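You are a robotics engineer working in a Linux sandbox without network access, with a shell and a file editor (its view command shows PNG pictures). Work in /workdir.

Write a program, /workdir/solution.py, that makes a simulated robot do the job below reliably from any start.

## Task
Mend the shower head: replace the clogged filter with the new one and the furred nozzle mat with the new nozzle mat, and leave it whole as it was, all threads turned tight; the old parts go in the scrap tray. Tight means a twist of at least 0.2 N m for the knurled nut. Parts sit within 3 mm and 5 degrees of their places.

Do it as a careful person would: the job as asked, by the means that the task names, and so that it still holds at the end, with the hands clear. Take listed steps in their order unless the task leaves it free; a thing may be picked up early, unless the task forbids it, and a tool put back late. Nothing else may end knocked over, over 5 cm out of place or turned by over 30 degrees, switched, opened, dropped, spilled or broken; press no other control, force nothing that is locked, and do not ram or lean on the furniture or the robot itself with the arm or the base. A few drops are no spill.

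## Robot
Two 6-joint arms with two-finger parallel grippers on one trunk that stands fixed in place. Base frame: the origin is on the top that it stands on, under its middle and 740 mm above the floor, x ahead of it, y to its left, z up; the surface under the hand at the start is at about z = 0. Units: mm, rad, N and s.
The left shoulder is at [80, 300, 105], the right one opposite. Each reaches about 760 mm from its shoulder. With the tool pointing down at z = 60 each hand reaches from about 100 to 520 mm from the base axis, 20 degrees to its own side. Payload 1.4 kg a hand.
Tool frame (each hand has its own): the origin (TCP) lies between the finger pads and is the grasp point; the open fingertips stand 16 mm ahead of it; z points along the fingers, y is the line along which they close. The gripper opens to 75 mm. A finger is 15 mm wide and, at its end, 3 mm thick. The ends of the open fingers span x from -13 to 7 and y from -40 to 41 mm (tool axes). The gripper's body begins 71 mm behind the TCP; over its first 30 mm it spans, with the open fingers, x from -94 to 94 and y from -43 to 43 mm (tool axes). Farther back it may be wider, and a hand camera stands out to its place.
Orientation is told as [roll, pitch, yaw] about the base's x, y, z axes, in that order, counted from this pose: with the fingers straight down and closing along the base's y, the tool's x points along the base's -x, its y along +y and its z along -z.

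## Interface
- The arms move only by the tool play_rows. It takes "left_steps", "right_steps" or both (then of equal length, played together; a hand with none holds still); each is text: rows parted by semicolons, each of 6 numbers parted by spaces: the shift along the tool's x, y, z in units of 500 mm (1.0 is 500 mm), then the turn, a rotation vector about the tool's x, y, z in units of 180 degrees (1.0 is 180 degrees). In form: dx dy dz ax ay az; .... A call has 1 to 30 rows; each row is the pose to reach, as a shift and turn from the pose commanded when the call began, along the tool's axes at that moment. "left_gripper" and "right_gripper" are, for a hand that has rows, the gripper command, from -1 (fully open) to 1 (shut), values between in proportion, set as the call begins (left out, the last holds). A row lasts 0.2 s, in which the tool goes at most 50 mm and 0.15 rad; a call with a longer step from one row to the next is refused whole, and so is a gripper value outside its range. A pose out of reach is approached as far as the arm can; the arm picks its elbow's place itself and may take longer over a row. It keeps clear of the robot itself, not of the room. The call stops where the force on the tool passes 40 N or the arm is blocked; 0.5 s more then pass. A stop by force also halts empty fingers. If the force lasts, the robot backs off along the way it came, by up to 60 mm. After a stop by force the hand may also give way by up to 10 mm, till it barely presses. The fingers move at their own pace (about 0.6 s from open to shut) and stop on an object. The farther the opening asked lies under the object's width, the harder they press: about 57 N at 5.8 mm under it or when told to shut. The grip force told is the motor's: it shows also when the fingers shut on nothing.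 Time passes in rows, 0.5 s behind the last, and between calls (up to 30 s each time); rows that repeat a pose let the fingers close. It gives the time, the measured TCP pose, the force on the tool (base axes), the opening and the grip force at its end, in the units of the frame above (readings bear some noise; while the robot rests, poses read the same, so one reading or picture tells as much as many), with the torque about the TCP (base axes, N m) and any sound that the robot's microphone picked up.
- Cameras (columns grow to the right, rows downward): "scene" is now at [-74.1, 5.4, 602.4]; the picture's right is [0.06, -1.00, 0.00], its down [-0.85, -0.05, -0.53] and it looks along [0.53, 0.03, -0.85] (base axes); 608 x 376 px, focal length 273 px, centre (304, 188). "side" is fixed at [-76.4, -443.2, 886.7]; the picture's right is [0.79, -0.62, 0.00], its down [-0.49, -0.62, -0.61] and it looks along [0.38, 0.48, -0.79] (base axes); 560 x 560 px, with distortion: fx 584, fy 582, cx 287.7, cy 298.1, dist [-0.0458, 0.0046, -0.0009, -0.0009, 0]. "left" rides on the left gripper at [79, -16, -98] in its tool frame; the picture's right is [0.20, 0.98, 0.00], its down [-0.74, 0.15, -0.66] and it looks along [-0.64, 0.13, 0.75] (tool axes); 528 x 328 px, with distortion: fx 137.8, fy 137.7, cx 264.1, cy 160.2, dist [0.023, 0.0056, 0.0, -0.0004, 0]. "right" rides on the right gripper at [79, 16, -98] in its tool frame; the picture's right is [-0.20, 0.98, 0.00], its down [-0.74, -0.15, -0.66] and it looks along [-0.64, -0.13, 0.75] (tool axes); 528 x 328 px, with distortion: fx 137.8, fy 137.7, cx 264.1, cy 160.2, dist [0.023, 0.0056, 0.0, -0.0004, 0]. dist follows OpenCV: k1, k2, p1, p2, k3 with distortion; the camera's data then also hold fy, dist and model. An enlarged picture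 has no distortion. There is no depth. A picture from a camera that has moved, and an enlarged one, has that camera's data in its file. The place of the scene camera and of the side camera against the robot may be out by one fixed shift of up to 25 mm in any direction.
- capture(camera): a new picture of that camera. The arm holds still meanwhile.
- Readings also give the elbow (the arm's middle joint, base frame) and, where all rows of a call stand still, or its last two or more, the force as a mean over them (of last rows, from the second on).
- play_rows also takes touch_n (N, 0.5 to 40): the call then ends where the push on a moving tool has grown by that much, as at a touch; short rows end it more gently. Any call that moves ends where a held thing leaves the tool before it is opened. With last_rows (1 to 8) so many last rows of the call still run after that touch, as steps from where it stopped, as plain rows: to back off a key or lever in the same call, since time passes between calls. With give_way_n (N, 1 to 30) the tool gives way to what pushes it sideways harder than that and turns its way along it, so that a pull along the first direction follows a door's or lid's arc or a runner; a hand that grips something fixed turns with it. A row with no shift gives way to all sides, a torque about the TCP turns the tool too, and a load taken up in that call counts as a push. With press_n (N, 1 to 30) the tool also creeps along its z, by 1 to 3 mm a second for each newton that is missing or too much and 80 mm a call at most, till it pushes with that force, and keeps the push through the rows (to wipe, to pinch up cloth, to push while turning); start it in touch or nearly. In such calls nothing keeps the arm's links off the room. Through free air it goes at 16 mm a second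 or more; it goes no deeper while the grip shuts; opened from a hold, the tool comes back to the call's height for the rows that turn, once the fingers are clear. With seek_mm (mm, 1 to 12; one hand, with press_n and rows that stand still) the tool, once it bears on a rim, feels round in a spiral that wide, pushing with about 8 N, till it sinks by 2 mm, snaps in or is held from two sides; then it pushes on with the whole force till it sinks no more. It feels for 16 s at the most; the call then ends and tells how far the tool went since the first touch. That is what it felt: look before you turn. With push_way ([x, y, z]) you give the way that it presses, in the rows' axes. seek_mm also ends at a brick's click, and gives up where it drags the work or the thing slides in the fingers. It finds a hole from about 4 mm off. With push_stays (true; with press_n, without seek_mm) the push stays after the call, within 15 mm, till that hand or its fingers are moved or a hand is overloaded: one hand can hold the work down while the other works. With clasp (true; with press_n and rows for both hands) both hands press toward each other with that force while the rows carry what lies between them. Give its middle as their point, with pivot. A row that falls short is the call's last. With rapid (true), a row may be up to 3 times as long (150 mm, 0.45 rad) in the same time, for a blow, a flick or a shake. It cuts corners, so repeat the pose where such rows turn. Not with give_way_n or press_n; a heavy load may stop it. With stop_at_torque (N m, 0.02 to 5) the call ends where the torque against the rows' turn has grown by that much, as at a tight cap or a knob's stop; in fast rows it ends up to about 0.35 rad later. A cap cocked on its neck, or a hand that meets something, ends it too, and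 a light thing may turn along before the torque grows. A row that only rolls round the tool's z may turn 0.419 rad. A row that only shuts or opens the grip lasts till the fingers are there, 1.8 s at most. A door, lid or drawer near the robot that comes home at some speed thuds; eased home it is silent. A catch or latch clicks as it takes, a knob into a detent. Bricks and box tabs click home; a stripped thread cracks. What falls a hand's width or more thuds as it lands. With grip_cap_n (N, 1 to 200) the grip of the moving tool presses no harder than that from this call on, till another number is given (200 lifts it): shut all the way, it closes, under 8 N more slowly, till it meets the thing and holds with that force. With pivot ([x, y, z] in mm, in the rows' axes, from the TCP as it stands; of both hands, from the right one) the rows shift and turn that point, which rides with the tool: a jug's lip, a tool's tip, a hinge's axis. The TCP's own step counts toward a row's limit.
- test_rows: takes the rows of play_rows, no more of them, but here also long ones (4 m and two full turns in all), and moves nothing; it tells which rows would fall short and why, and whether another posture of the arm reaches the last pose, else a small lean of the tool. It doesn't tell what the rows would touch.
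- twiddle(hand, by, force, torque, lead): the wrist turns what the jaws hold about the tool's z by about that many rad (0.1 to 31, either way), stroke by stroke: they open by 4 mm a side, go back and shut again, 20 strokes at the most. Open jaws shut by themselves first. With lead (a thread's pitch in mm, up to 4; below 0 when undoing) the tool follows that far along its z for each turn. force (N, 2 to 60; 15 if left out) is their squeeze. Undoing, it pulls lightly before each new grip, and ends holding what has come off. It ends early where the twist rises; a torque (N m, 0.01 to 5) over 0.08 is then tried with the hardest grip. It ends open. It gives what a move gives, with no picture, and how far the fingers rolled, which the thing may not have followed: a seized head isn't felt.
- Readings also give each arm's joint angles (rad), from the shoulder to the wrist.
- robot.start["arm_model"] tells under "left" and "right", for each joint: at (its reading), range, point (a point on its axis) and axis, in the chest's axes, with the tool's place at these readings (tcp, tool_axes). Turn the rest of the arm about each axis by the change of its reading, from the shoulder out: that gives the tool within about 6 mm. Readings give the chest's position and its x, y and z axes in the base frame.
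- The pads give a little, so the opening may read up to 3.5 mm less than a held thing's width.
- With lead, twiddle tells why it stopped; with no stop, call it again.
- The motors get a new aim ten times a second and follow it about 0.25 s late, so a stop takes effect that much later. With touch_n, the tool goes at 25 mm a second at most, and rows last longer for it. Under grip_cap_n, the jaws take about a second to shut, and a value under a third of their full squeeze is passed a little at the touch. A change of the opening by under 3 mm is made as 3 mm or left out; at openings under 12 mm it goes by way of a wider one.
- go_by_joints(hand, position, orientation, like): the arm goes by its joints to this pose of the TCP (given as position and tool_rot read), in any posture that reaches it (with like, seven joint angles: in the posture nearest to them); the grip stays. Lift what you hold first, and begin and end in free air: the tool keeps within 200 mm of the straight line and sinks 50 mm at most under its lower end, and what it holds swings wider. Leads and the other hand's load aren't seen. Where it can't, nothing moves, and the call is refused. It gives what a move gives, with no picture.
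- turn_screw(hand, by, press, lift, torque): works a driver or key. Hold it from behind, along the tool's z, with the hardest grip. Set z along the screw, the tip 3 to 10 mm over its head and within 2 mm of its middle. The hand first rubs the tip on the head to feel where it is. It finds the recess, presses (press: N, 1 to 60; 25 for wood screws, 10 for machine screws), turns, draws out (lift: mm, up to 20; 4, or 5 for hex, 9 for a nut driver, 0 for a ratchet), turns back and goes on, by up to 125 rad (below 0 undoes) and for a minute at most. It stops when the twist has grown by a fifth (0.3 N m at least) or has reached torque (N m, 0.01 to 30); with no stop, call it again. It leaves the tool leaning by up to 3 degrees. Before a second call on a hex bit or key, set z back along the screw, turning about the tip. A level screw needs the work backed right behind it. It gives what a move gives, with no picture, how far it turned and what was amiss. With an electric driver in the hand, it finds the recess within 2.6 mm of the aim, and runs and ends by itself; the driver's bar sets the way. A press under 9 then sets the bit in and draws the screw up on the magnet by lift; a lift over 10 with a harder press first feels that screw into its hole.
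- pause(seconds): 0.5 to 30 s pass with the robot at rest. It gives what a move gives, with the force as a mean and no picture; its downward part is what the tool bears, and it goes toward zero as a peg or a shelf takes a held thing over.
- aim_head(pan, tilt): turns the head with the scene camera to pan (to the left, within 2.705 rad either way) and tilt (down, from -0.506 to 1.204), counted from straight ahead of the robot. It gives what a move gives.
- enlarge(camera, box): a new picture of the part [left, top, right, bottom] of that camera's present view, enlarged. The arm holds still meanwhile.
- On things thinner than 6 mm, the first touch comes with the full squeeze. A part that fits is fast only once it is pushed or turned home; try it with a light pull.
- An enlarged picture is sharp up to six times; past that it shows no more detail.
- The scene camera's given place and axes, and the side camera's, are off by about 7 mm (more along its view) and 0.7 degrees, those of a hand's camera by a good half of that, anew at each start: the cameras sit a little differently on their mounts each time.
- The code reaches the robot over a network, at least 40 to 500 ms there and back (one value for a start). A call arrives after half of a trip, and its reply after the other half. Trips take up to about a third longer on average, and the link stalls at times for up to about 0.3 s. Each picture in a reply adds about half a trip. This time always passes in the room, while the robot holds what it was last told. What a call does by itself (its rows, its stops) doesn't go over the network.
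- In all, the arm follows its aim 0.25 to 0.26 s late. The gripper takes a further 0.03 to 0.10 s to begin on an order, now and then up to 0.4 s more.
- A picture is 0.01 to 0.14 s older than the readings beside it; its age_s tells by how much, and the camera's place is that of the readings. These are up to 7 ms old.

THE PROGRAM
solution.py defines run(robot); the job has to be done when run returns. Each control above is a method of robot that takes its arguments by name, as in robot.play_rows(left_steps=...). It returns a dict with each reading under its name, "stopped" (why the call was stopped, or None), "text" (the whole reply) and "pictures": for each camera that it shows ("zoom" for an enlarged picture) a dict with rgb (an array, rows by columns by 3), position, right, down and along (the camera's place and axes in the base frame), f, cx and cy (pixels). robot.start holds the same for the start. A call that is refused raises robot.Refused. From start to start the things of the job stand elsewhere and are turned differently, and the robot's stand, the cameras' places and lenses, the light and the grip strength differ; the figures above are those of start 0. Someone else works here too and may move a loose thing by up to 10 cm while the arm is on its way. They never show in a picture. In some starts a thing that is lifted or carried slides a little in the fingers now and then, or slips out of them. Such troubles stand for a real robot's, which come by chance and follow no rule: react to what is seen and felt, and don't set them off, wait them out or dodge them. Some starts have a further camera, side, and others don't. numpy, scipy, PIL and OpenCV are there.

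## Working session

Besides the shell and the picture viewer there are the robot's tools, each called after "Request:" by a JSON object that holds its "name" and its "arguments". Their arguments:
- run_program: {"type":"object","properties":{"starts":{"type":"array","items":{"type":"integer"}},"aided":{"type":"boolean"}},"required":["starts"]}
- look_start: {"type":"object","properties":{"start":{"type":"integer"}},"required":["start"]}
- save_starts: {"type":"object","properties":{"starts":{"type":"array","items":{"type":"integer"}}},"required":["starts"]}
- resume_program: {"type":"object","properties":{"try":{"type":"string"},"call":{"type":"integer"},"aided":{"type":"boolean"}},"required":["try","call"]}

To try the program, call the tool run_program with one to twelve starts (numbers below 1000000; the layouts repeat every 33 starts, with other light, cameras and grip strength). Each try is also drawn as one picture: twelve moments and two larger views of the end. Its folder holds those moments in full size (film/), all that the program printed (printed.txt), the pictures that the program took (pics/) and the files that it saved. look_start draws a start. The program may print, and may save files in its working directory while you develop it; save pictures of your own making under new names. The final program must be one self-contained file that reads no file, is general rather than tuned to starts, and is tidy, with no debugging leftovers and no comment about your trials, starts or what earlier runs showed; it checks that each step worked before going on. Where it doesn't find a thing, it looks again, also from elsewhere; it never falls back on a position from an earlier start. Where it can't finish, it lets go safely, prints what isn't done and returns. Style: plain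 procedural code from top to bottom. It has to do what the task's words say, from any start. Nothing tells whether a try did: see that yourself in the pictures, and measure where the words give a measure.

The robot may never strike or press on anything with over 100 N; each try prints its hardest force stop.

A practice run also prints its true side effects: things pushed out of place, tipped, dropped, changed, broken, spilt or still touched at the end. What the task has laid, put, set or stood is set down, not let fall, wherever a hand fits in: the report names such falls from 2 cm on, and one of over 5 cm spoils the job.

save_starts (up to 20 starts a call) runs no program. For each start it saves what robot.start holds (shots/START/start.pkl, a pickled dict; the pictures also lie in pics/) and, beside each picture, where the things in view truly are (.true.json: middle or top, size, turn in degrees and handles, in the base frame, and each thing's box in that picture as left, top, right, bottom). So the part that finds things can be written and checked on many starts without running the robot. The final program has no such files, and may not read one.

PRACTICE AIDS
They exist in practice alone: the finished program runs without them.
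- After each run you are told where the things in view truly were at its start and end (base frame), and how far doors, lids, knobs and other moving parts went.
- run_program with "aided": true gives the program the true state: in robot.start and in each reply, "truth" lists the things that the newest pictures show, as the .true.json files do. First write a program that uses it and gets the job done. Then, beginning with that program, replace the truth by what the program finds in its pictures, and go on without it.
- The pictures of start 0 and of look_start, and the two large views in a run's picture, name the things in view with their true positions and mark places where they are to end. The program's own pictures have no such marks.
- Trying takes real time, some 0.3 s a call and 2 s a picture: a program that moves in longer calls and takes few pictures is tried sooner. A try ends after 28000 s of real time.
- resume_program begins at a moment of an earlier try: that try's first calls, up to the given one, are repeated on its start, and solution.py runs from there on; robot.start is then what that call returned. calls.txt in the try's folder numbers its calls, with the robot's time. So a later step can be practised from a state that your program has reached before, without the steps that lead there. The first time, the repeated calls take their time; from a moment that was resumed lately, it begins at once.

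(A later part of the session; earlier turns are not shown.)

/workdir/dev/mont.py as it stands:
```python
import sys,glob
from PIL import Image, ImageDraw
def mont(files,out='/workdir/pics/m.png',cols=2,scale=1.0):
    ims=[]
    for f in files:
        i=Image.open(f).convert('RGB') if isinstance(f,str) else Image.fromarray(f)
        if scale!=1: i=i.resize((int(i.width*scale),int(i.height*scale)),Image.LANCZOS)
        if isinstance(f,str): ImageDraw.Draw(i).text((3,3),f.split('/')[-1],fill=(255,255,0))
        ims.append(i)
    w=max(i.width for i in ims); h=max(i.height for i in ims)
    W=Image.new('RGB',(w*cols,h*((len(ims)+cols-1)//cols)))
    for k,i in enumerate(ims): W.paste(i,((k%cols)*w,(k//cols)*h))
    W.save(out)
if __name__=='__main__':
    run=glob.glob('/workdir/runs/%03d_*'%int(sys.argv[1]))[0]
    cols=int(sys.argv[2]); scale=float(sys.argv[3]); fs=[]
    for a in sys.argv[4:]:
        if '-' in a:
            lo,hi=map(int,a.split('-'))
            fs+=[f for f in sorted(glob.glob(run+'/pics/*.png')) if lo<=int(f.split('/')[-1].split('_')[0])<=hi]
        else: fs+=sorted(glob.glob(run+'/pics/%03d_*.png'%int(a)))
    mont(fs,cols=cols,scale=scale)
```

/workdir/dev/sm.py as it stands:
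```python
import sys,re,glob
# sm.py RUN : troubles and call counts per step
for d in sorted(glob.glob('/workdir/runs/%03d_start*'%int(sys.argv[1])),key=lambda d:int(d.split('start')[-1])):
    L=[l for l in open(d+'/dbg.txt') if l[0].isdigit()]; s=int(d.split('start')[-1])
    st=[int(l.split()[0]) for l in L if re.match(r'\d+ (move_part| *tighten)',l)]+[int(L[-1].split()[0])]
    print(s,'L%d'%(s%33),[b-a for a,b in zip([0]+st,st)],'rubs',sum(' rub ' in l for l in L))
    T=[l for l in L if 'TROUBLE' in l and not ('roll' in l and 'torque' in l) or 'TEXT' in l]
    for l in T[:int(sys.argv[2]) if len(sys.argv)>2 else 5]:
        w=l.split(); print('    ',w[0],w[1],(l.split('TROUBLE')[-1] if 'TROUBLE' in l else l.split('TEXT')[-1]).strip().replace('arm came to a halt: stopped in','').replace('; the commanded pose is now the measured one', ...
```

Request:
{"name": "run_program", "arguments": {"starts": [39,62,10,12,13,16,17,18,19,21,23,24], "aided": true}}

```text
start 39: the program ran to its end; ended at 1073 s after 519 calls; force stops 0; side effects: none; picture: runs/023_start39/film.png
truly, at the start (base frame, mm): new filter middle [422.0, 22.0, 5.0], turned 101.0 degrees; new nozzle mat middle [327.0, 231.0, 8.0], turned -20.0 degrees; face frame middle [297.0, 16.0, 89.0], turned -84.0 degrees; knurled nut middle [297.0, 16.0, 105.0], turned -84.0 degrees; furred nozzle mat middle [297.0, 16.0, 85.0], turned -84.0 degrees; scrap tray top [261.0, -227.0, 4.0], turned -55.0 degrees; scrap tray middle [261.0, -227.0, 13.0], turned -55.0 degrees; shower head leaflet middle [614.0, -40.0, 133.0], turned -91.0 degrees
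truly, at the end (base frame, mm): new filter middle [297.0, 16.0, 73.0], turned 56.0 degrees; new nozzle mat middle [298.0, 17.0, 85.0], turned -83.0 degrees; face frame middle [298.0, 17.0, 89.0], turned -83.0 degrees; knurled nut middle [297.0, 16.0, 105.0], turned -23.0 degrees; clogged filter middle [300.0, -283.0, 9.0], turned 46.0 degrees; furred nozzle mat middle [250.0, -212.0, 12.0], turned -109.0 degrees; scrap tray top [261.0, -227.0, 4.0], turned -55.0 degrees; scrap tray middle [261.0, -227.0, 13.0], turned -55.0 degrees
The shower head is mended.

start 62: the program ran to its end; ended at 1057 s after 496 calls; force stops 0; side effects: none; picture: runs/023_start62/film.png
truly, at the start (base frame, mm): new filter middle [416.0, 163.0, 5.0], turned -133.0 degrees; new nozzle mat middle [211.0, 146.0, 8.0], turned -63.0 degrees; face frame middle [273.0, -7.0, 89.0], turned -86.0 degrees; knurled nut middle [273.0, -7.0, 105.0], turned -86.0 degrees; furred nozzle mat middle [273.0, -7.0, 85.0], turned -86.0 degrees; scrap tray top [349.0, -237.0, 4.0], turned -79.0 degrees; scrap tray middle [349.0, -237.0, 13.0], turned -79.0 degrees; shower head leaflet middle [638.0, -53.0, 133.0], turned -90.0 degrees
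truly, at the end (base frame, mm): new filter middle [273.0, -7.0, 73.0], turned -98.0 degrees; new nozzle mat middle [273.0, -7.0, 85.0], turned -85.0 degrees; face frame middle [273.0, -7.0, 89.0], turned -86.0 degrees; knurled nut middle [273.0, -7.0, 105.0], turned -34.0 degrees; clogged filter middle [336.0, -173.0, 9.0], turned -145.0 degrees; furred nozzle mat middle [352.0, -251.0, 12.0], turned -129.0 degrees; scrap tray top [349.0, -237.0, 4.0], turned -79.0 degrees; scrap tray middle [349.0, -237.0, 13.0], turned -79.0 degrees
The shower head is mended.

start 10: the program ran to its end; ended at 992 s after 540 calls; force stops 0; side effects: none; picture: runs/023_start10/film.png
truly, at the start (base frame, mm): new filter middle [100.0, -22.0, 5.0], turned 53.0 degrees; new nozzle mat middle [159.0, 171.0, 8.0], turned 5.0 degrees; face frame middle [272.0, -69.0, 89.0], turned -86.0 degrees; knurled nut middle [272.0, -69.0, 105.0], turned -86.0 degrees; furred nozzle mat middle [272.0, -69.0, 85.0], turned -86.0 degrees; scrap tray top [271.0, -295.0, 4.0], turned -106.0 degrees; scrap tray middle [271.0, -295.0, 13.0], turned -106.0 degrees; shower head leaflet middle [542.0, -32.0, 133.0], turned -101.0 degrees
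truly, at the end (base frame, mm): new filter middle [100.0, -22.0, 5.0], turned 53.0 degrees; new nozzle mat middle [159.0, 171.0, 8.0], turned 5.0 degrees; face frame middle [257.0, -348.0, 24.0], turned -147.0 degrees; knurled nut middle [428.0, -378.0, 8.0], turned -78.0 degrees; furred nozzle mat middle [272.0, -69.0, 86.0], turned -83.0 degrees; scrap tray top [271.0, -295.0, 4.0], turned -106.0 degrees; scrap tray middle [271.0, -295.0, 13.0], turned -106.0 degrees; shower head leaflet middle [542.0, -32.0, 133.0], turned -101.0 degrees
Not done: taking the frame off, scrapping the furred mat, scrapping the clogged filter, fitting the new filter, fitting the new mat, refitting the frame, tightening the nut, because found no frame.

start 12: the program ran to its end; ended at 1035 s after 474 calls; force stops 0; side effects: none; picture: runs/023_start12/film.png
truly, at the start (base frame, mm): new filter middle [137.0, -117.0, 5.0], turned 83.0 degrees; new nozzle mat middle [224.0, -27.0, 8.0], turned -149.0 degrees; face frame middle [348.0, -181.0, 89.0], turned -43.0 degrees; knurled nut middle [348.0, -181.0, 105.0], turned -43.0 degrees; furred nozzle mat middle [348.0, -181.0, 85.0], turned -43.0 degrees; scrap tray top [474.0, -342.0, 4.0], turned -4.0 degrees; scrap tray middle [474.0, -342.0, 13.0], turned -4.0 degrees; shower head leaflet middle [520.0, 127.0, 133.0], turned -53.0 degrees
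truly, at the end (base frame, mm): new filter middle [348.0, -181.0, 73.0], turned -20.0 degrees; new nozzle mat middle [348.0, -181.0, 85.0], turned -164.0 degrees; face frame middle [348.0, -181.0, 89.0], turned -44.0 degrees; knurled nut middle [348.0, -181.0, 105.0], turned 170.0 degrees; clogged filter middle [409.0, -336.0, 9.0], turned -9.0 degrees; furred nozzle mat middle [494.0, -344.0, 12.0], turned -68.0 degrees; scrap tray top [474.0, -342.0, 4.0], turned -4.0 degrees; scrap tray middle [474.0, -342.0, 13.0], turned -4.0 degrees; shower head leaflet middle [520.0, 127.0, 133.0], turned -53.0 degrees
The shower head is mended.

start 13: the program ran to its end; ended at 937 s after 480 calls; force stops 0; side effects: none; picture: runs/023_start13/film.png
truly, at the start (base frame, mm): new filter middle [244.0, -75.0, 5.0], turned 122.0 degrees; new nozzle mat middle [251.0, -330.0, 8.0], turned 31.0 degrees; face frame middle [347.0, -217.0, 89.0], turned -44.0 degrees; knurled nut middle [347.0, -217.0, 105.0], turned -44.0 degrees; furred nozzle mat middle [347.0, -217.0, 85.0], turned -44.0 degrees; scrap tray top [477.0, -463.0, 4.0], turned -21.0 degrees; scrap tray middle [477.0, -463.0, 13.0], turned -21.0 degrees; shower head leaflet middle [513.0, -61.0, 133.0], turned -43.0 degrees
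truly, at the end (base frame, mm): new filter middle [347.0, -218.0, 73.0], turned -9.0 degrees; new nozzle mat middle [347.0, -218.0, 86.0], turned 76.0 degrees; face frame middle [346.0, -218.0, 89.0], turned -45.0 degrees; knurled nut middle [347.0, -217.0, 105.0], turned 91.0 degrees; clogged filter middle [414.0, -440.0, 9.0], turned -14.0 degrees; furred nozzle mat middle [498.0, -472.0, 12.0], turned -80.0 degrees; scrap tray top [477.0, -463.0, 4.0], turned -21.0 degrees; scrap tray middle [477.0, -463.0, 13.0], turned -21.0 degrees; shower head leaflet middle [513.0, -61.0, 133.0], turned -43.0 degrees
The shower head is mended.

start 16: the program ran to its end; ended at 1209 s after 522 calls; force stops 0; side effects: none; picture: runs/023_start16/film.png
truly, at the start (base frame, mm): new filter middle [245.0, 47.0, 5.0], turned 132.0 degrees; new nozzle mat middle [425.0, 269.0, 8.0], turned -42.0 degrees; face frame middle [289.0, -63.0, 89.0], turned -91.0 degrees; knurled nut middle [289.0, -63.0, 105.0], turned -91.0 degrees; furred nozzle mat middle [289.0, -63.0, 85.0], turned -91.0 degrees; scrap tray top [272.0, -328.0, 4.0], turned -75.0 degrees; scrap tray middle [272.0, -328.0, 13.0], turned -75.0 degrees; shower head leaflet middle [521.0, -147.0, 133.0], turned -94.0 degrees
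truly, at the end (base frame, mm): new filter middle [289.0, -63.0, 73.0], turned 52.0 degrees; new nozzle mat middle [289.0, -63.0, 85.0], turned -152.0 degrees; face frame middle [289.0, -63.0, 89.0], turned -91.0 degrees; knurled nut middle [289.0, -63.0, 105.0], turned 87.0 degrees; clogged filter middle [287.0, -393.0, 9.0], turned 19.0 degrees; furred nozzle mat middle [267.0, -309.0, 12.0], turned -139.0 degrees; scrap tray top [272.0, -328.0, 4.0], turned -75.0 degrees; scrap tray middle [272.0, -328.0, 13.0], turned -75.0 degrees; shower head leaflet middle [521.0, -147.0, 133.0], turned -94.0 degrees
The shower head is mended.

start 17: the program ran to its end; ended at 987 s after 488 calls; force stops 0; side effects: none; picture: runs/023_start17/film.png
truly, at the start (base frame, mm): new filter middle [189.0, -124.0, 5.0], turned 142.0 degrees; new nozzle mat middle [170.0, 49.0, 8.0], turned -108.0 degrees; face frame middle [301.0, -123.0, 89.0], turned -43.0 degrees; knurled nut middle [301.0, -123.0, 105.0], turned -43.0 degrees; furred nozzle mat middle [301.0, -123.0, 85.0], turned -43.0 degrees; scrap tray top [466.0, -351.0, 4.0], turned -23.0 degrees; scrap tray middle [466.0, -351.0, 13.0], turned -23.0 degrees; shower head leaflet middle [589.0, 4.0, 133.0], turned -55.0 degrees
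truly, at the end (base frame, mm): new filter middle [302.0, -123.0, 73.0], turned 32.0 degrees; new nozzle mat middle [301.0, -123.0, 85.0], turned -163.0 degrees; face frame middle [301.0, -124.0, 89.0], turned -44.0 degrees; knurled nut middle [301.0, -123.0, 105.0], turned 76.0 degrees; clogged filter middle [403.0, -326.0, 9.0], turned -46.0 degrees; furred nozzle mat middle [485.0, -360.0, 12.0], turned -90.0 degrees; scrap tray top [465.0, -351.0, 4.0], turned -23.0 degrees; scrap tray middle [465.0, -351.0, 13.0], turned -23.0 degrees
The shower head is mended.

start 18: the program ran to its end; ended at 1012 s after 477 calls; force stops 0; side effects: none; picture: runs/023_start18/film.png
truly, at the start (base frame, mm): new filter middle [78.0, 92.0, 5.0], turned -157.0 degrees; new nozzle mat middle [279.0, 286.0, 8.0], turned 79.0 degrees; face frame middle [274.0, 81.0, 89.0], turned -93.0 degrees; knurled nut middle [274.0, 81.0, 105.0], turned -93.0 degrees; furred nozzle mat middle [274.0, 81.0, 85.0], turned -93.0 degrees; scrap tray top [239.0, -162.0, 4.0], turned -74.0 degrees; shower head leaflet middle [528.0, 175.0, 133.0], turned -84.0 degrees; scrap tray middle [239.0, -162.0, 13.0], turned -74.0 degrees
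truly, at the end (base frame, mm): new filter middle [274.0, 81.0, 73.0], turned -133.0 degrees; new nozzle mat middle [274.0, 80.0, 85.0], turned 27.0 degrees; face frame middle [274.0, 81.0, 89.0], turned -93.0 degrees; knurled nut middle [274.0, 81.0, 105.0], turned -58.0 degrees; clogged filter middle [223.0, -99.0, 9.0], turned -142.0 degrees; furred nozzle mat middle [245.0, -186.0, 12.0], turned -115.0 degrees; scrap tray top [238.0, -162.0, 4.0], turned -74.0 degrees; scrap tray middle [238.0, -162.0, 13.0], turned -74.0 degrees; shower head leaflet middle [528.0, 175.0, 133.0], turned -84.0 degrees
The shower head is mended.

start 19: the program ran to its end; ended at 1076 s after 519 calls; force stops 0; side effects: none; picture: runs/023_start19/film.png
truly, at the start (base frame, mm): new filter middle [195.0, -9.0, 5.0], turned 69.0 degrees; new nozzle mat middle [391.0, 135.0, 8.0], turned -41.0 degrees; face frame middle [298.0, -37.0, 89.0], turned -85.0 degrees; knurled nut middle [298.0, -37.0, 105.0], turned -85.0 degrees; furred nozzle mat middle [298.0, -37.0, 85.0], turned -85.0 degrees; scrap tray top [233.0, -220.0, 4.0], turned -54.0 degrees; scrap tray middle [233.0, -220.0, 13.0], turned -54.0 degrees; shower head leaflet middle [669.0, -47.0, 133.0], turned -87.0 degrees
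truly, at the end (base frame, mm): new filter middle [299.0, -37.0, 73.0], turned -85.0 degrees; new nozzle mat middle [299.0, -37.0, 85.0], turned 155.0 degrees; face frame middle [298.0, -38.0, 89.0], turned -85.0 degrees; knurled nut middle [298.0, -37.0, 105.0], turned 133.0 degrees; clogged filter middle [273.0, -274.0, 9.0], turned 51.0 degrees; furred nozzle mat middle [220.0, -205.0, 12.0], turned -99.0 degrees; scrap tray top [233.0, -220.0, 4.0], turned -54.0 degrees; scrap tray middle [233.0, -220.0, 13.0], turned -54.0 degrees
The shower head is mended.

start 21: the program ran to its end; ended at 1264 s after 557 calls; force stops 0; side effects: none; picture: runs/023_start21/film.png
truly, at the start (base frame, mm): new filter middle [101.0, 6.0, 5.0], turned 70.0 degrees; new nozzle mat middle [226.0, 204.0, 8.0], turned -154.0 degrees; face frame middle [266.0, -64.0, 89.0], turned -88.0 degrees; knurled nut middle [266.0, -64.0, 105.0], turned -88.0 degrees; furred nozzle mat middle [266.0, -64.0, 85.0], turned -88.0 degrees; scrap tray top [249.0, -347.0, 4.0], turned -120.0 degrees; scrap tray middle [249.0, -347.0, 13.0], turned -120.0 degrees; shower head leaflet middle [609.0, 45.0, 133.0], turned -96.0 degrees
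truly, at the end (base frame, mm): new filter middle [266.0, -65.0, 73.0], turned 54.0 degrees; new nozzle mat middle [267.0, -64.0, 85.0], turned 32.0 degrees; face frame middle [266.0, -65.0, 89.0], turned -89.0 degrees; knurled nut middle [266.0, -64.0, 105.0], turned 87.0 degrees; clogged filter middle [281.0, -287.0, 9.0], turned -165.0 degrees; furred nozzle mat middle [236.0, -370.0, 12.0], turned -155.0 degrees; scrap tray top [249.0, -347.0, 4.0], turned -120.0 degrees; scrap tray middle [249.0, -347.0, 13.0], turned -120.0 degrees
The shower head is mended.

start 23: the program ran to its end; ended at 1040 s after 523 calls; force stops 0; side effects: none; picture: runs/023_start23/film.png
truly, at the start (base frame, mm): new filter middle [166.0, 106.0, 5.0], turned 142.0 degrees; new nozzle mat middle [404.0, 181.0, 8.0], turned 45.0 degrees; face frame middle [273.0, 61.0, 89.0], turned -85.0 degrees; knurled nut middle [273.0, 61.0, 105.0], turned -85.0 degrees; furred nozzle mat middle [273.0, 61.0, 85.0], turned -85.0 degrees; scrap tray top [229.0, -147.0, 4.0], turned -46.0 degrees; scrap tray middle [229.0, -147.0, 13.0], turned -46.0 degrees; shower head leaflet middle [635.0, -43.0, 133.0], turned -88.0 degrees
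truly, at the end (base frame, mm): new filter middle [272.0, 61.0, 73.0], turned -162.0 degrees; new nozzle mat middle [273.0, 61.0, 85.0], turned 36.0 degrees; face frame middle [273.0, 61.0, 89.0], turned -84.0 degrees; knurled nut middle [273.0, 61.0, 105.0], turned 122.0 degrees; clogged filter middle [278.0, -196.0, 9.0], turned 53.0 degrees; furred nozzle mat middle [216.0, -133.0, 12.0], turned -102.0 degrees; scrap tray top [229.0, -147.0, 4.0], turned -46.0 degrees; scrap tray middle [229.0, -147.0, 13.0], turned -46.0 degrees
The shower head is mended.

start 24: the program ran to its end; ended at 1128 s after 542 calls; force stops 0; side effects: none; picture: runs/023_start24/film.png
truly, at the start (base frame, mm): new filter middle [376.0, 149.0, 5.0], turned -102.0 degrees; new nozzle mat middle [196.0, 201.0, 8.0], turned 108.0 degrees; face frame middle [256.0, -111.0, 89.0], turned -96.0 degrees; knurled nut middle [256.0, -111.0, 105.0], turned -96.0 degrees; furred nozzle mat middle [256.0, -111.0, 85.0], turned -96.0 degrees; scrap tray top [249.0, -347.0, 4.0], turned -106.0 degrees; scrap tray middle [249.0, -347.0, 13.0], turned -106.0 degrees; shower head leaflet middle [594.0, -85.0, 133.0], turned -95.0 degrees
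truly, at the end (base frame, mm): new filter middle [256.0, -112.0, 73.0], turned 156.0 degrees; new nozzle mat middle [256.0, -111.0, 85.0], turned 23.0 degrees; face frame middle [256.0, -111.0, 89.0], turned -97.0 degrees; knurled nut middle [256.0, -111.0, 105.0], turned 65.0 degrees; clogged filter middle [268.0, -282.0, 9.0], turned -173.0 degrees; furred nozzle mat middle [246.0, -362.0, 12.0], turned -155.0 degrees; scrap tray top [253.0, -348.0, 4.0], turned -105.0 degrees; scrap tray middle [253.0, -348.0, 13.0], turned -105.0 degrees; shower head leaflet middle [594.0, -85.0, 133.0], turned -95.0 degrees
The shower head is mended.
```

```bash
cd /workdir/dev && python3 sm.py 023 2>&1 | cut -c1-220 | head -70; cat lg.py
```

```text
10 L10 [32, 114, 390] rubs 0
     169 go_over the right  row 23 (right hand): the held thing left the tool
     175 pick_up the frame is not where it was thought to be
     221 find found no frame
     266 find found no frame
     311 find found no frame
12 L12 [46, 114, 36, 29, 27, 41, 43, 33, 32, 67] rubs 1
13 L13 [39, 113, 36, 33, 32, 47, 39, 35, 32, 68] rubs 1
16 L16 [32, 111, 35, 28, 27, 69, 73, 38, 32, 70] rubs 2
     248 grasp the fingers did not get the new filter
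     252 pick_up the new filter is not where it was thought to be
17 L17 [46, 112, 34, 31, 28, 58, 39, 36, 30, 68] rubs 2
18 L18 [32, 111, 37, 31, 28, 48, 42, 42, 32, 68] rubs 5
19 L19 [46, 113, 35, 28, 26, 46, 80, 38, 32, 68] rubs 4
21 L21 [32, 135, 33, 29, 28, 79, 74, 38, 34, 68] rubs 2
     130 TEXT ['heard: thud']
     130 go_over the right  row 14 (right hand): the held thing left the tool
23 L23 [32, 123, 35, 36, 27, 79, 44, 37, 34, 70] rubs 4
24 L24 [32, 109, 33, 31, 31, 79, 70, 35, 50, 66] rubs 2
     436 pick_up the right  row 5 (right hand): the held thing left the tool
39 L6 [46, 121, 38, 35, 28, 52, 43, 39, 36, 75] rubs 3
     272 pick_up the new filter is not where it was thought to be
62 L29 [39, 112, 37, 40, 32, 51, 40, 41, 29, 69] rubs 4
import sys,re,glob
# lg.py RUN START from to [regex] [-v regex]
run,start,lo,hi=map(int,sys.argv[1:5]); inc=sys.argv[5] if len(sys.argv)>5 else '.'; exc=sys.argv[6] if len(sys.argv)>6 else 'best_twist|level_by|check_stand|move_part|lens_shift|frame_yaw'
L=[l for l in open('/workdir/runs/%03d_start%d/dbg.txt'%(run,start)) if l[0].isdigit() and lo<=int(l.split()[0])<=hi and re.search(inc,l) and not re.search(exc,l)]
for i,l in enumerate(L):
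    if 'TRUTH' in l and i+1<len(L) and 'TRUTH' in L[i+1] and l.split('[')[0].split()[1:]==L[i+1].split('[')[0].split()[1:] and inc!='TRUTH': continue
    l=re.sub(r'\s+',' ',l).replace('[ ','[').replace(' ]',']').replace('fit_part pic ','').replace('TRUTH','T'); l=re.sub(r'(\d)\.(?=[ \]])',r'\1',l)
    print(l[:150])
```

View /workdir/runs/023_start10/film.png

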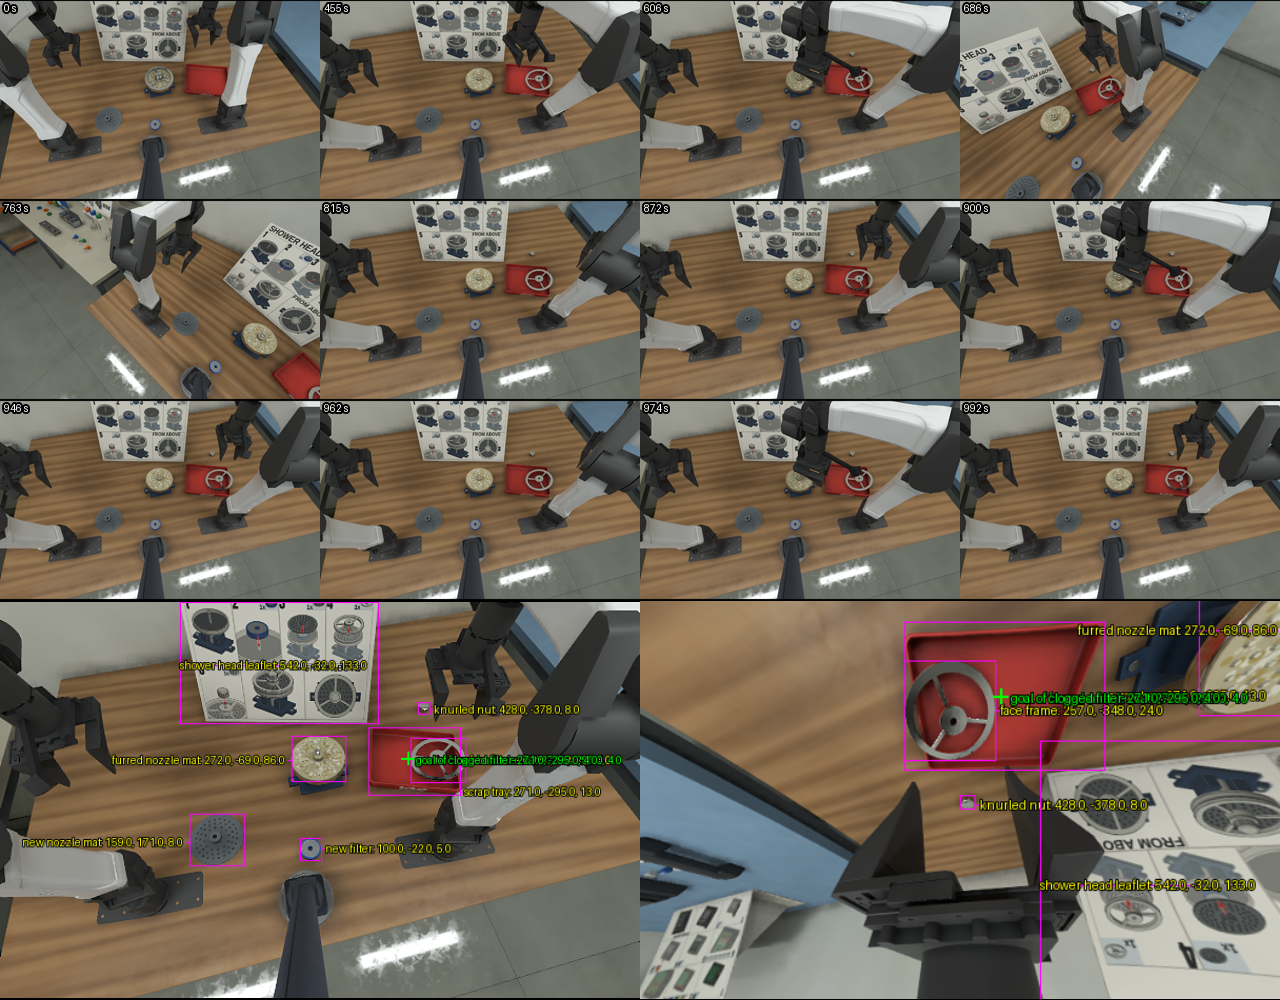

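```bash
cd /workdir/dev && python3 lg.py 23 10 160 225 | head -50; echo; python3 lg.py 23 21 125 168 | head -50; echo; python3 lg.py 23 24 425 462 | head -50
```

```text
161 T face frame [271, -70, 113, -83, 0] 
161 settle R [253.7 -66.5 109.2] -1.20 0.80 -> at[253.7 -66.7 109.6] F[0 1 0] Tz0.04 o32.7 g57 
163 T face frame [270, -69, 118, -82, 0] 
163 settle R [253.7 -66.5 114.2] -1.20 0.80 -> at[253.5 -66.1 114.9] F[-1 1 1] Tz-0.02 o32.7 g57 
165 T face frame [271, -70, 122, -83, 0] 
165 settle R [253.7 -66.5 119.2] -1.20 0.80 -> at[253.5 -66.5 119.1] F[2 2 1] Tz0.04 o32.7 g57 
166 T face frame [271, -70, 143, -83, 0] 
166 set_aside R 
167 free_spot frame (R) -> [60 -508 0] 
167 rated right [31 -1.2 0] 
169 T face frame [257, -348, 24, -147, 12] 
169 STOPPED stopped in row 23 (right hand): the held thing left the tool; the commanded pose is now the measured one 
169 go_over R frame [60 -508 0] TROUBLE the right arm came to a halt: stopped in row 23 (right hand): the held thing left the tool; the commanded pose
169 recover frame 
171 rated right [31 -1.2 0] 
171 choose_taker R frame -> R 
171 pick_up R frame 
171 rated right [15.5 1.8 0] 
173 go_over R frame [241.3 -372.5 0] [0 0 1] -> 1.75 
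175 frame [241.3 -372.5 0] 60 20 -> fit[239.5 -347 20.5] tilt[-4.1 2.4] 0.40 
175 frame [241.3 -372.5 0] 60 20 ((0.20 0.00 0) (0.11 0.17 0) (-0.08 0.18 0) (-0.20 0.03 0) (-0.13 -0.15 0) (0.06 -0.19 0) (0.19 -0.06 0) (0.40 0.00 0
175 pick_up R frame TROUBLE the frame is not where it was thought to be 
175 recover frame 
175 find (frame) 
177 spot frame pic -> 
178 spot frame pic -> 
179 spot frame pic -> 
180 spot frame pic -> 
181 spot frame pic -> 
182 spot frame pic -> 
184 spot frame pic -> 
186 spot frame pic -> 
188 spot frame pic -> 
191 spot frame pic -> 
192 spot frame pic -> 
194 spot frame pic -> 
195 spot frame pic -> 
197 spot frame pic -> 
198 spot frame pic -> 
200 spot frame pic -> 
201 spot frame pic -> 
204 spot frame pic -> 
205 spot frame pic -> 
207 spot frame pic -> 
208 spot frame pic -> 
210 spot frame pic -> 
211 spot frame pic -> 
213 spot frame pic -> 
214 spot frame pic -> 
218 spot frame pic -> 

125 T knurled nut [266, -64, 113, -23, 2] 
125 roll R (-1.50 1.50) (105.95 106.54) -> at[269.4 -65.4 106.5] F[1 1 1] Tz-0.03 o25.7 g57 
126 T knurled nut [266, -64, 117, -23, 2] 
126 comes_off R -> True at[268.9 -65.5 111.2] F[-1 -2 -2] Tz0.01 o25.7 g56 
127 T knurled nut [266, -63, 125, -22, 2] 
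127 set_aside R 
128 free_spot nut (R) -> [364 -216 0] 
128 rated right [30.6 1.8 0] 
130 T knurled nut [354, -198, 8, -36, 0] 
130 STOPPED stopped in row 14 (right hand): the held thing left the tool; the commanded pose is now the measured one 
130 TEXT ['heard: thud'] 
130 go_over R nut [364 -216 0] TROUBLE the right arm came to a halt: stopped in row 14 (right hand): the held thing left the tool; the commanded pose 
130 recover nut 
132 rated right [31 1.8 0] 
132 choose_taker R nut -> R 
132 pick_up R nut 
132 rated right [29.9 1 0] 
134 go_over R nut [362.4 -213.4 0] [0 0 1] -> 1.02 
136 nut [362.4 -213.4 0] 60 20 -> fit[357.3 -199.2 -1.1] tilt[-0.6 -1.2] 0.95 
136 rated right [30.8 0.9 0] 
138 go_over R nut [357.3 -199.2 -1.1] [0 0 1] -> 0.88 
140 nut [357.3 -199.2 -1.1] 60 20 -> fit[356.4 -198.4 -0.6] tilt[-0.3 -0.8] 0.95 
142 nut [356.4 -198.4 -0.6] 25 12 -> fit[356.7 -198 -0.3] tilt[-1.7 0.3] 1.00 
145 settle R [356.7 -198 21.7] 0.88 1.50 -> at[356.3 -198.7 21.7] F[-1 0 0] Tz-0.01 o45.0 g0 
147 settle R [356.7 -198 2.2] 0.88 1.00 -> at[355.9 -198 2.8] F[0 1 -1] Tz-0.07 o45.0 g0 
148 grasp R nut [356.7 -198 -0.3] 0.88 -> at[356.1 -198.2 2.5] F[1 0 -0] Tz0.01 o25.7 g57 
149 T knurled nut [354, -198, 28, -36, 0] 
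150 nut [356 -198.9 20.6] 12 8 -> fit[357.5 -196.4 17.7] tilt[1.3 0.7] 0.85 
150 check_grip R -> fit[357.5 -196.4 17.7] tilt[1.3 0.7] 0.85 tip[-2.4 -0.5 21.4] lean[0 0] spin0.0 
150 set_aside R 
151 free_spot nut (R) -> [360 -212 0] 
151 rated right [31 0.9 0] 
153 T knurled nut [355, -213, 93, -39, 0] 
153 go_over R nut [360 -212 0] -> 0.88 
154 nut [359.3 -212.2 81.6] 12 8 -> fit[359.8 -211.9 81.9] tilt[1.8 0.1] 0.85 
154 check_grip R -> fit[359.8 -211.9 81.9] tilt[1.8 0.1] 0.85 tip[-2.9 -0.8 21.1] lean[0 0] spin0.0 
163 T knurled nut [355, -213, 8, -39, 0] 
165 sink R [360 -212 18] 0.88 -30.00 -> -2.93 at[358.9 -211.2 -2.7] F[-2 -1 1] Tz0.00 o25.7 g57 
167 choose_taker R frame -> R 
167 take_off R frame 

426 nut [213.3 44 3.7] 25 12 -> fit[212.8 44.9 2.4] tilt[0.6 1.5] 1.00 
429 settle R [212.8 44.9 24.4] -1.17 1.50 -> at[212.9 46 24.3] F[3 4 0] Tz0.01 o44.8 g0 
434 settle R [212.8 44.9 4.9] -1.17 1.00 -> at[212.5 45 5.9] F[1 0 -0] Tz0.00 o44.8 g0 
435 grasp R nut [212.8 44.9 2.4] -1.17 -> at[212.6 44.8 5.8] F[1 0 1] Tz0.00 o25.8 g54 
436 T knurled nut [212, 42, 8, -6, 0] 
436 STOPPED stopped in row 5 (right hand): the held thing left the tool; the commanded pose is now the measured one 
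436 pick_up R nut TROUBLE the right arm came to a halt: stopped in row 5 (right hand): the held thing left the tool; the commanded pose is now the mea
436 recover nut 
438 rated left [31 -0 0] 
438 rated right [31 -1.2 0] 
438 choose_taker R nut -> R 
438 pick_up R nut 
438 rated right [31 -1.2 0] 
440 go_over R nut [212.7 44.7 0] [0 0 1] -> -1.17 
442 nut [212.7 44.7 0] 60 20 -> fit[212.6 42.5 3.9] tilt[0.8 0.8] 0.97 
444 nut [212.6 42.5 3.9] 25 12 -> fit[213.6 42.3 2.1] tilt[0.4 1.1] 1.00 
447 settle R [213.6 42.3 24.1] -1.17 1.50 -> at[212.6 41.8 24.2] F[-3 -4 -1] Tz-0.08 o45.4 g0 
452 settle R [213.6 42.3 4.6] -1.17 1.00 -> at[214.9 42.6 5.2] F[0 -1 -0] Tz0.00 o45.4 g0 
453 T knurled nut [212, 42, 8, -6, 1] 
453 grasp R nut [213.6 42.3 2.1] -1.17 -> at[214.8 42.9 5.3] F[0 0 0] Tz0.00 o25.8 g55 
454 T knurled nut [212, 41, 27, -6, 1] 
455 nut [214.2 41.8 22.1] 12 8 -> fit[213.1 41.1 20.5] tilt[-1.2 0.1] 0.89 
455 check_grip R -> fit[213.1 41.1 20.5] tilt[-1.2 0.1] 0.89 tip[1.6 -0.7 20.1] lean[0 0] spin142.0 
455 start_nut R 
459 T knurled nut [255, -111, 121, 124, 1] 
459 settle R [254.5 -114.9 114.2] 1.50 -> at[254.4 -114.8 113] F[1 1 0] Tz0.01 o25.8 g55 
461 T knurled nut [254, -112, 115, 124, 1] 
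```

```bash
cd /workdir/dev && cat pc.py ed.py; python3 lg.py 23 16 235 275 | head -40
```

```text
import pickle,glob,sys,numpy as np,cv2
from mont import mont
def calls(run,start):
    f=open('/workdir/runs/%03d_start%d/log.pkl'%(run,start),'rb'); L=[]
    while 1:
        try: L.append(pickle.load(f))
        except EOFError: return L
def fitfile(f):
    p,a,r=pickle.load(open(f,'rb')); p['rgb']=cv2.imdecode(p['rgb'],1); return p,a,r
def fits(run,start,n): return fitfile(glob.glob('/workdir/runs/%03d_start%d/fit_%04d_*.pkl'%(run,start,n))[0])
def drawn(p,a,r):
    import S
    im=p['rgb'].copy()
    if r and 'axes' in r:
        for rad,h in S.CIRCLES[a[0]]:
            for u in S.project(p,r['place']+S.ring(rad,h,np.arange(0,6.28,.12))@r['axes'].T): cv2.circle(im,u.round().astype(int).tolist(),0,(0,255,0),2)
    elif r:
        for u in S.project(p,r['place']+np.array([[x,y,25] for x in(-100,100) for y in (-80,80)])@S.turn(r['yaw']*S.UP).T): cv2.circle(im,u.round().astype(int).tolist(),3,(0,255,0),-1)
    return im
if __name__=='__main__':
    run,start,cols=map(int,sys.argv[1:4]); L=[]
    for a in sys.argv[5:]:
        if ':' in a: start,a=a.split(':'); start=int(start)
        try: L.append(drawn(*fits(run,start,int(a))))
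        except IndexError: L+=glob.glob('/workdir/runs/%03d_start%d/pics/%03d_*.png'%(run,start,int(a)))
    mont(L,cols=cols,scale=float(sys.argv[4]))
import re
def sub(f,a,b,n=1):
    s=open('/workdir/dev/'+f).read(); assert s.count(a)>=1,('missing',f,a[:60]); assert n==0 or s.count(a)==n,('count',s.count(a),a[:60]); open('/workdir/dev/'+f,'w').write(s.replace(a,b))
def fn(f,name,new):
    s=open('/workdir/dev/'+f).read(); m=re.search(r'^def %s\(.*?(?=\n\n\n|\n*\Z)'%name,s,re.S|re.M); assert m,name
    open('/workdir/dev/'+f,'w').write(s[:m.start()]+new.strip('\n')+s[m.end():] if new else s[:m.start()]+s[m.end()+3:])
M,V,J='p1_motion.py','p2_vision.py','p3_job.py'
235 go_over R new filter [242 48 0] [0 0 1] -> 1.46 
237 filter [242 48 0] 60 20 -> fit[242.7 42.9 5.6] tilt[-0.5 0.7] 0.90 
239 filter [242.7 42.9 5.6] 25 12 -> fit[243.7 43.8 4.1] tilt[-0.2 -0.8] 0.78 
242 T new filter [332, 56, 5, 137, 0] 
242 settle R [243.7 43.8 26.1] 1.46 1.50 -> at[243.5 43 25.1] F[-1 -3 -1] Tz-0.02 o60.8 g0 
245 settle R [243.7 43.8 6.1] 1.46 1.00 -> at[243.2 44 5.4] F[-2 -4 -1] Tz0.02 o60.8 g0 
248 grasp R new filter [243.7 43.8 4.1] 1.46 TROUBLE the fingers did not get the new filter 
248 recover new filter 
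248 rated left [19.7 -0.3 0.2] 
248 rated right [25.2 0.3 0] 
248 choose_taker R new filter -> R 
248 pick_up R new filter 
248 rated right [25.2 0.3 0] 
250 go_over R new filter [243.7 43.8 0] [0 0 1] -> 0.29 
252 filter [243.7 43.8 0] 60 20 -> fit[298.8 16.5 6.6] tilt[-1.5 -0.9] 0.13 
252 filter [243.7 43.8 0] 60 20 ((0.20 0.00 0) (0.11 0.17 0) (-0.08 0.18 0) (-0.20 0.03 0) (-0.13 -0.15 0) (0.06 -0.19 0) (0.19 -0.06 0) (0.40 0.00 0)
252 pick_up R new filter TROUBLE the new filter is not where it was thought to be 
252 recover new filter 
252 find (new filter) 
254 spot new filter pic -> [330 56 0] 
254 rated left [27.1 1.9 0] 
254 rated right [26.8 0.1 0] 
254 choose_taker R new filter -> R 
254 pick_up R new filter 
254 rated right [26.8 0.1 0] 
256 go_over R new filter [330 56 0] [0 0 1] -> 0.15 
258 filter [330 56 0] 60 20 -> fit[327.3 54.2 5.3] tilt[-0.4 0.9] 0.93 
260 filter [327.3 54.2 5.3] 25 12 -> fit[328.4 54.4 4.4] tilt[-0.5 1.1] 0.79 
266 settle R [328.4 54.4 26.4] 0.15 1.50 -> at[328.9 53.8 25.9] F[6 8 1] Tz-0.05 o60.6 g0 
268 settle R [328.4 54.4 6.4] 0.15 1.00 -> at[328.6 55.3 6.7] F[6 8 2] Tz0.02 o60.6 g0 
269 T new filter [332, 57, 5, 137, 0] 
269 grasp R new filter [328.4 54.4 4.4] 0.15 -> at[329 54.8 7] F[-0 -1 0] Tz-0.02 o41.2 g54 
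270 T new filter [333, 58, 32, 137, 1] 
271 filter [329.8 54.9 31.7] 12 8 -> fit[329.5 55 30.8] tilt[-1.4 0.2] 0.71 
271 check_grip R -> fit[329.5 55 30.8] tilt[-1.4 0.2] 0.71 tip[0.6 0.2 18.9] lean[0 0] spin151.8 
271 mount R 
272 T new filter [288, -63, 129, 54, 0] 
273 filter [286.9 -65.2 125.3] 12 8 -> fit[286.5 -65 125.7] tilt[1.5 2] 0.68 
273 check_grip R -> fit[286.5 -65 125.7] tilt[1.5 2] 0.68 tip[1 0.3 18.5] lean[0 0] spin151.8 
275 T new filter [290, -64, 117, 53, 0] 
```

```bash
cd /workdir/dev && grep '^175' ../runs/023_start10/dbg.txt | sed 's/((.*))//' | cut -c1-200; python3 pc.py 23 10 3 0.8 175 177 178 181 182 207
```

```text
175   fit_part pic frame [ 241.3 -372.5    0. ] 60 20 -> fit[ 239.5 -347.    20.5] tilt[-4.1  2.4] 0.40 
175   fit_part pic frame [ 241.3 -372.5    0. ] 60 20  -> fit[ 239.1 -348.2   20.3] tilt[-11.3   4.8] 0.45 
175  pick_up  R frame TROUBLE the frame is not where it was thought to be
175  recover  frame
175   find  (frame)
```

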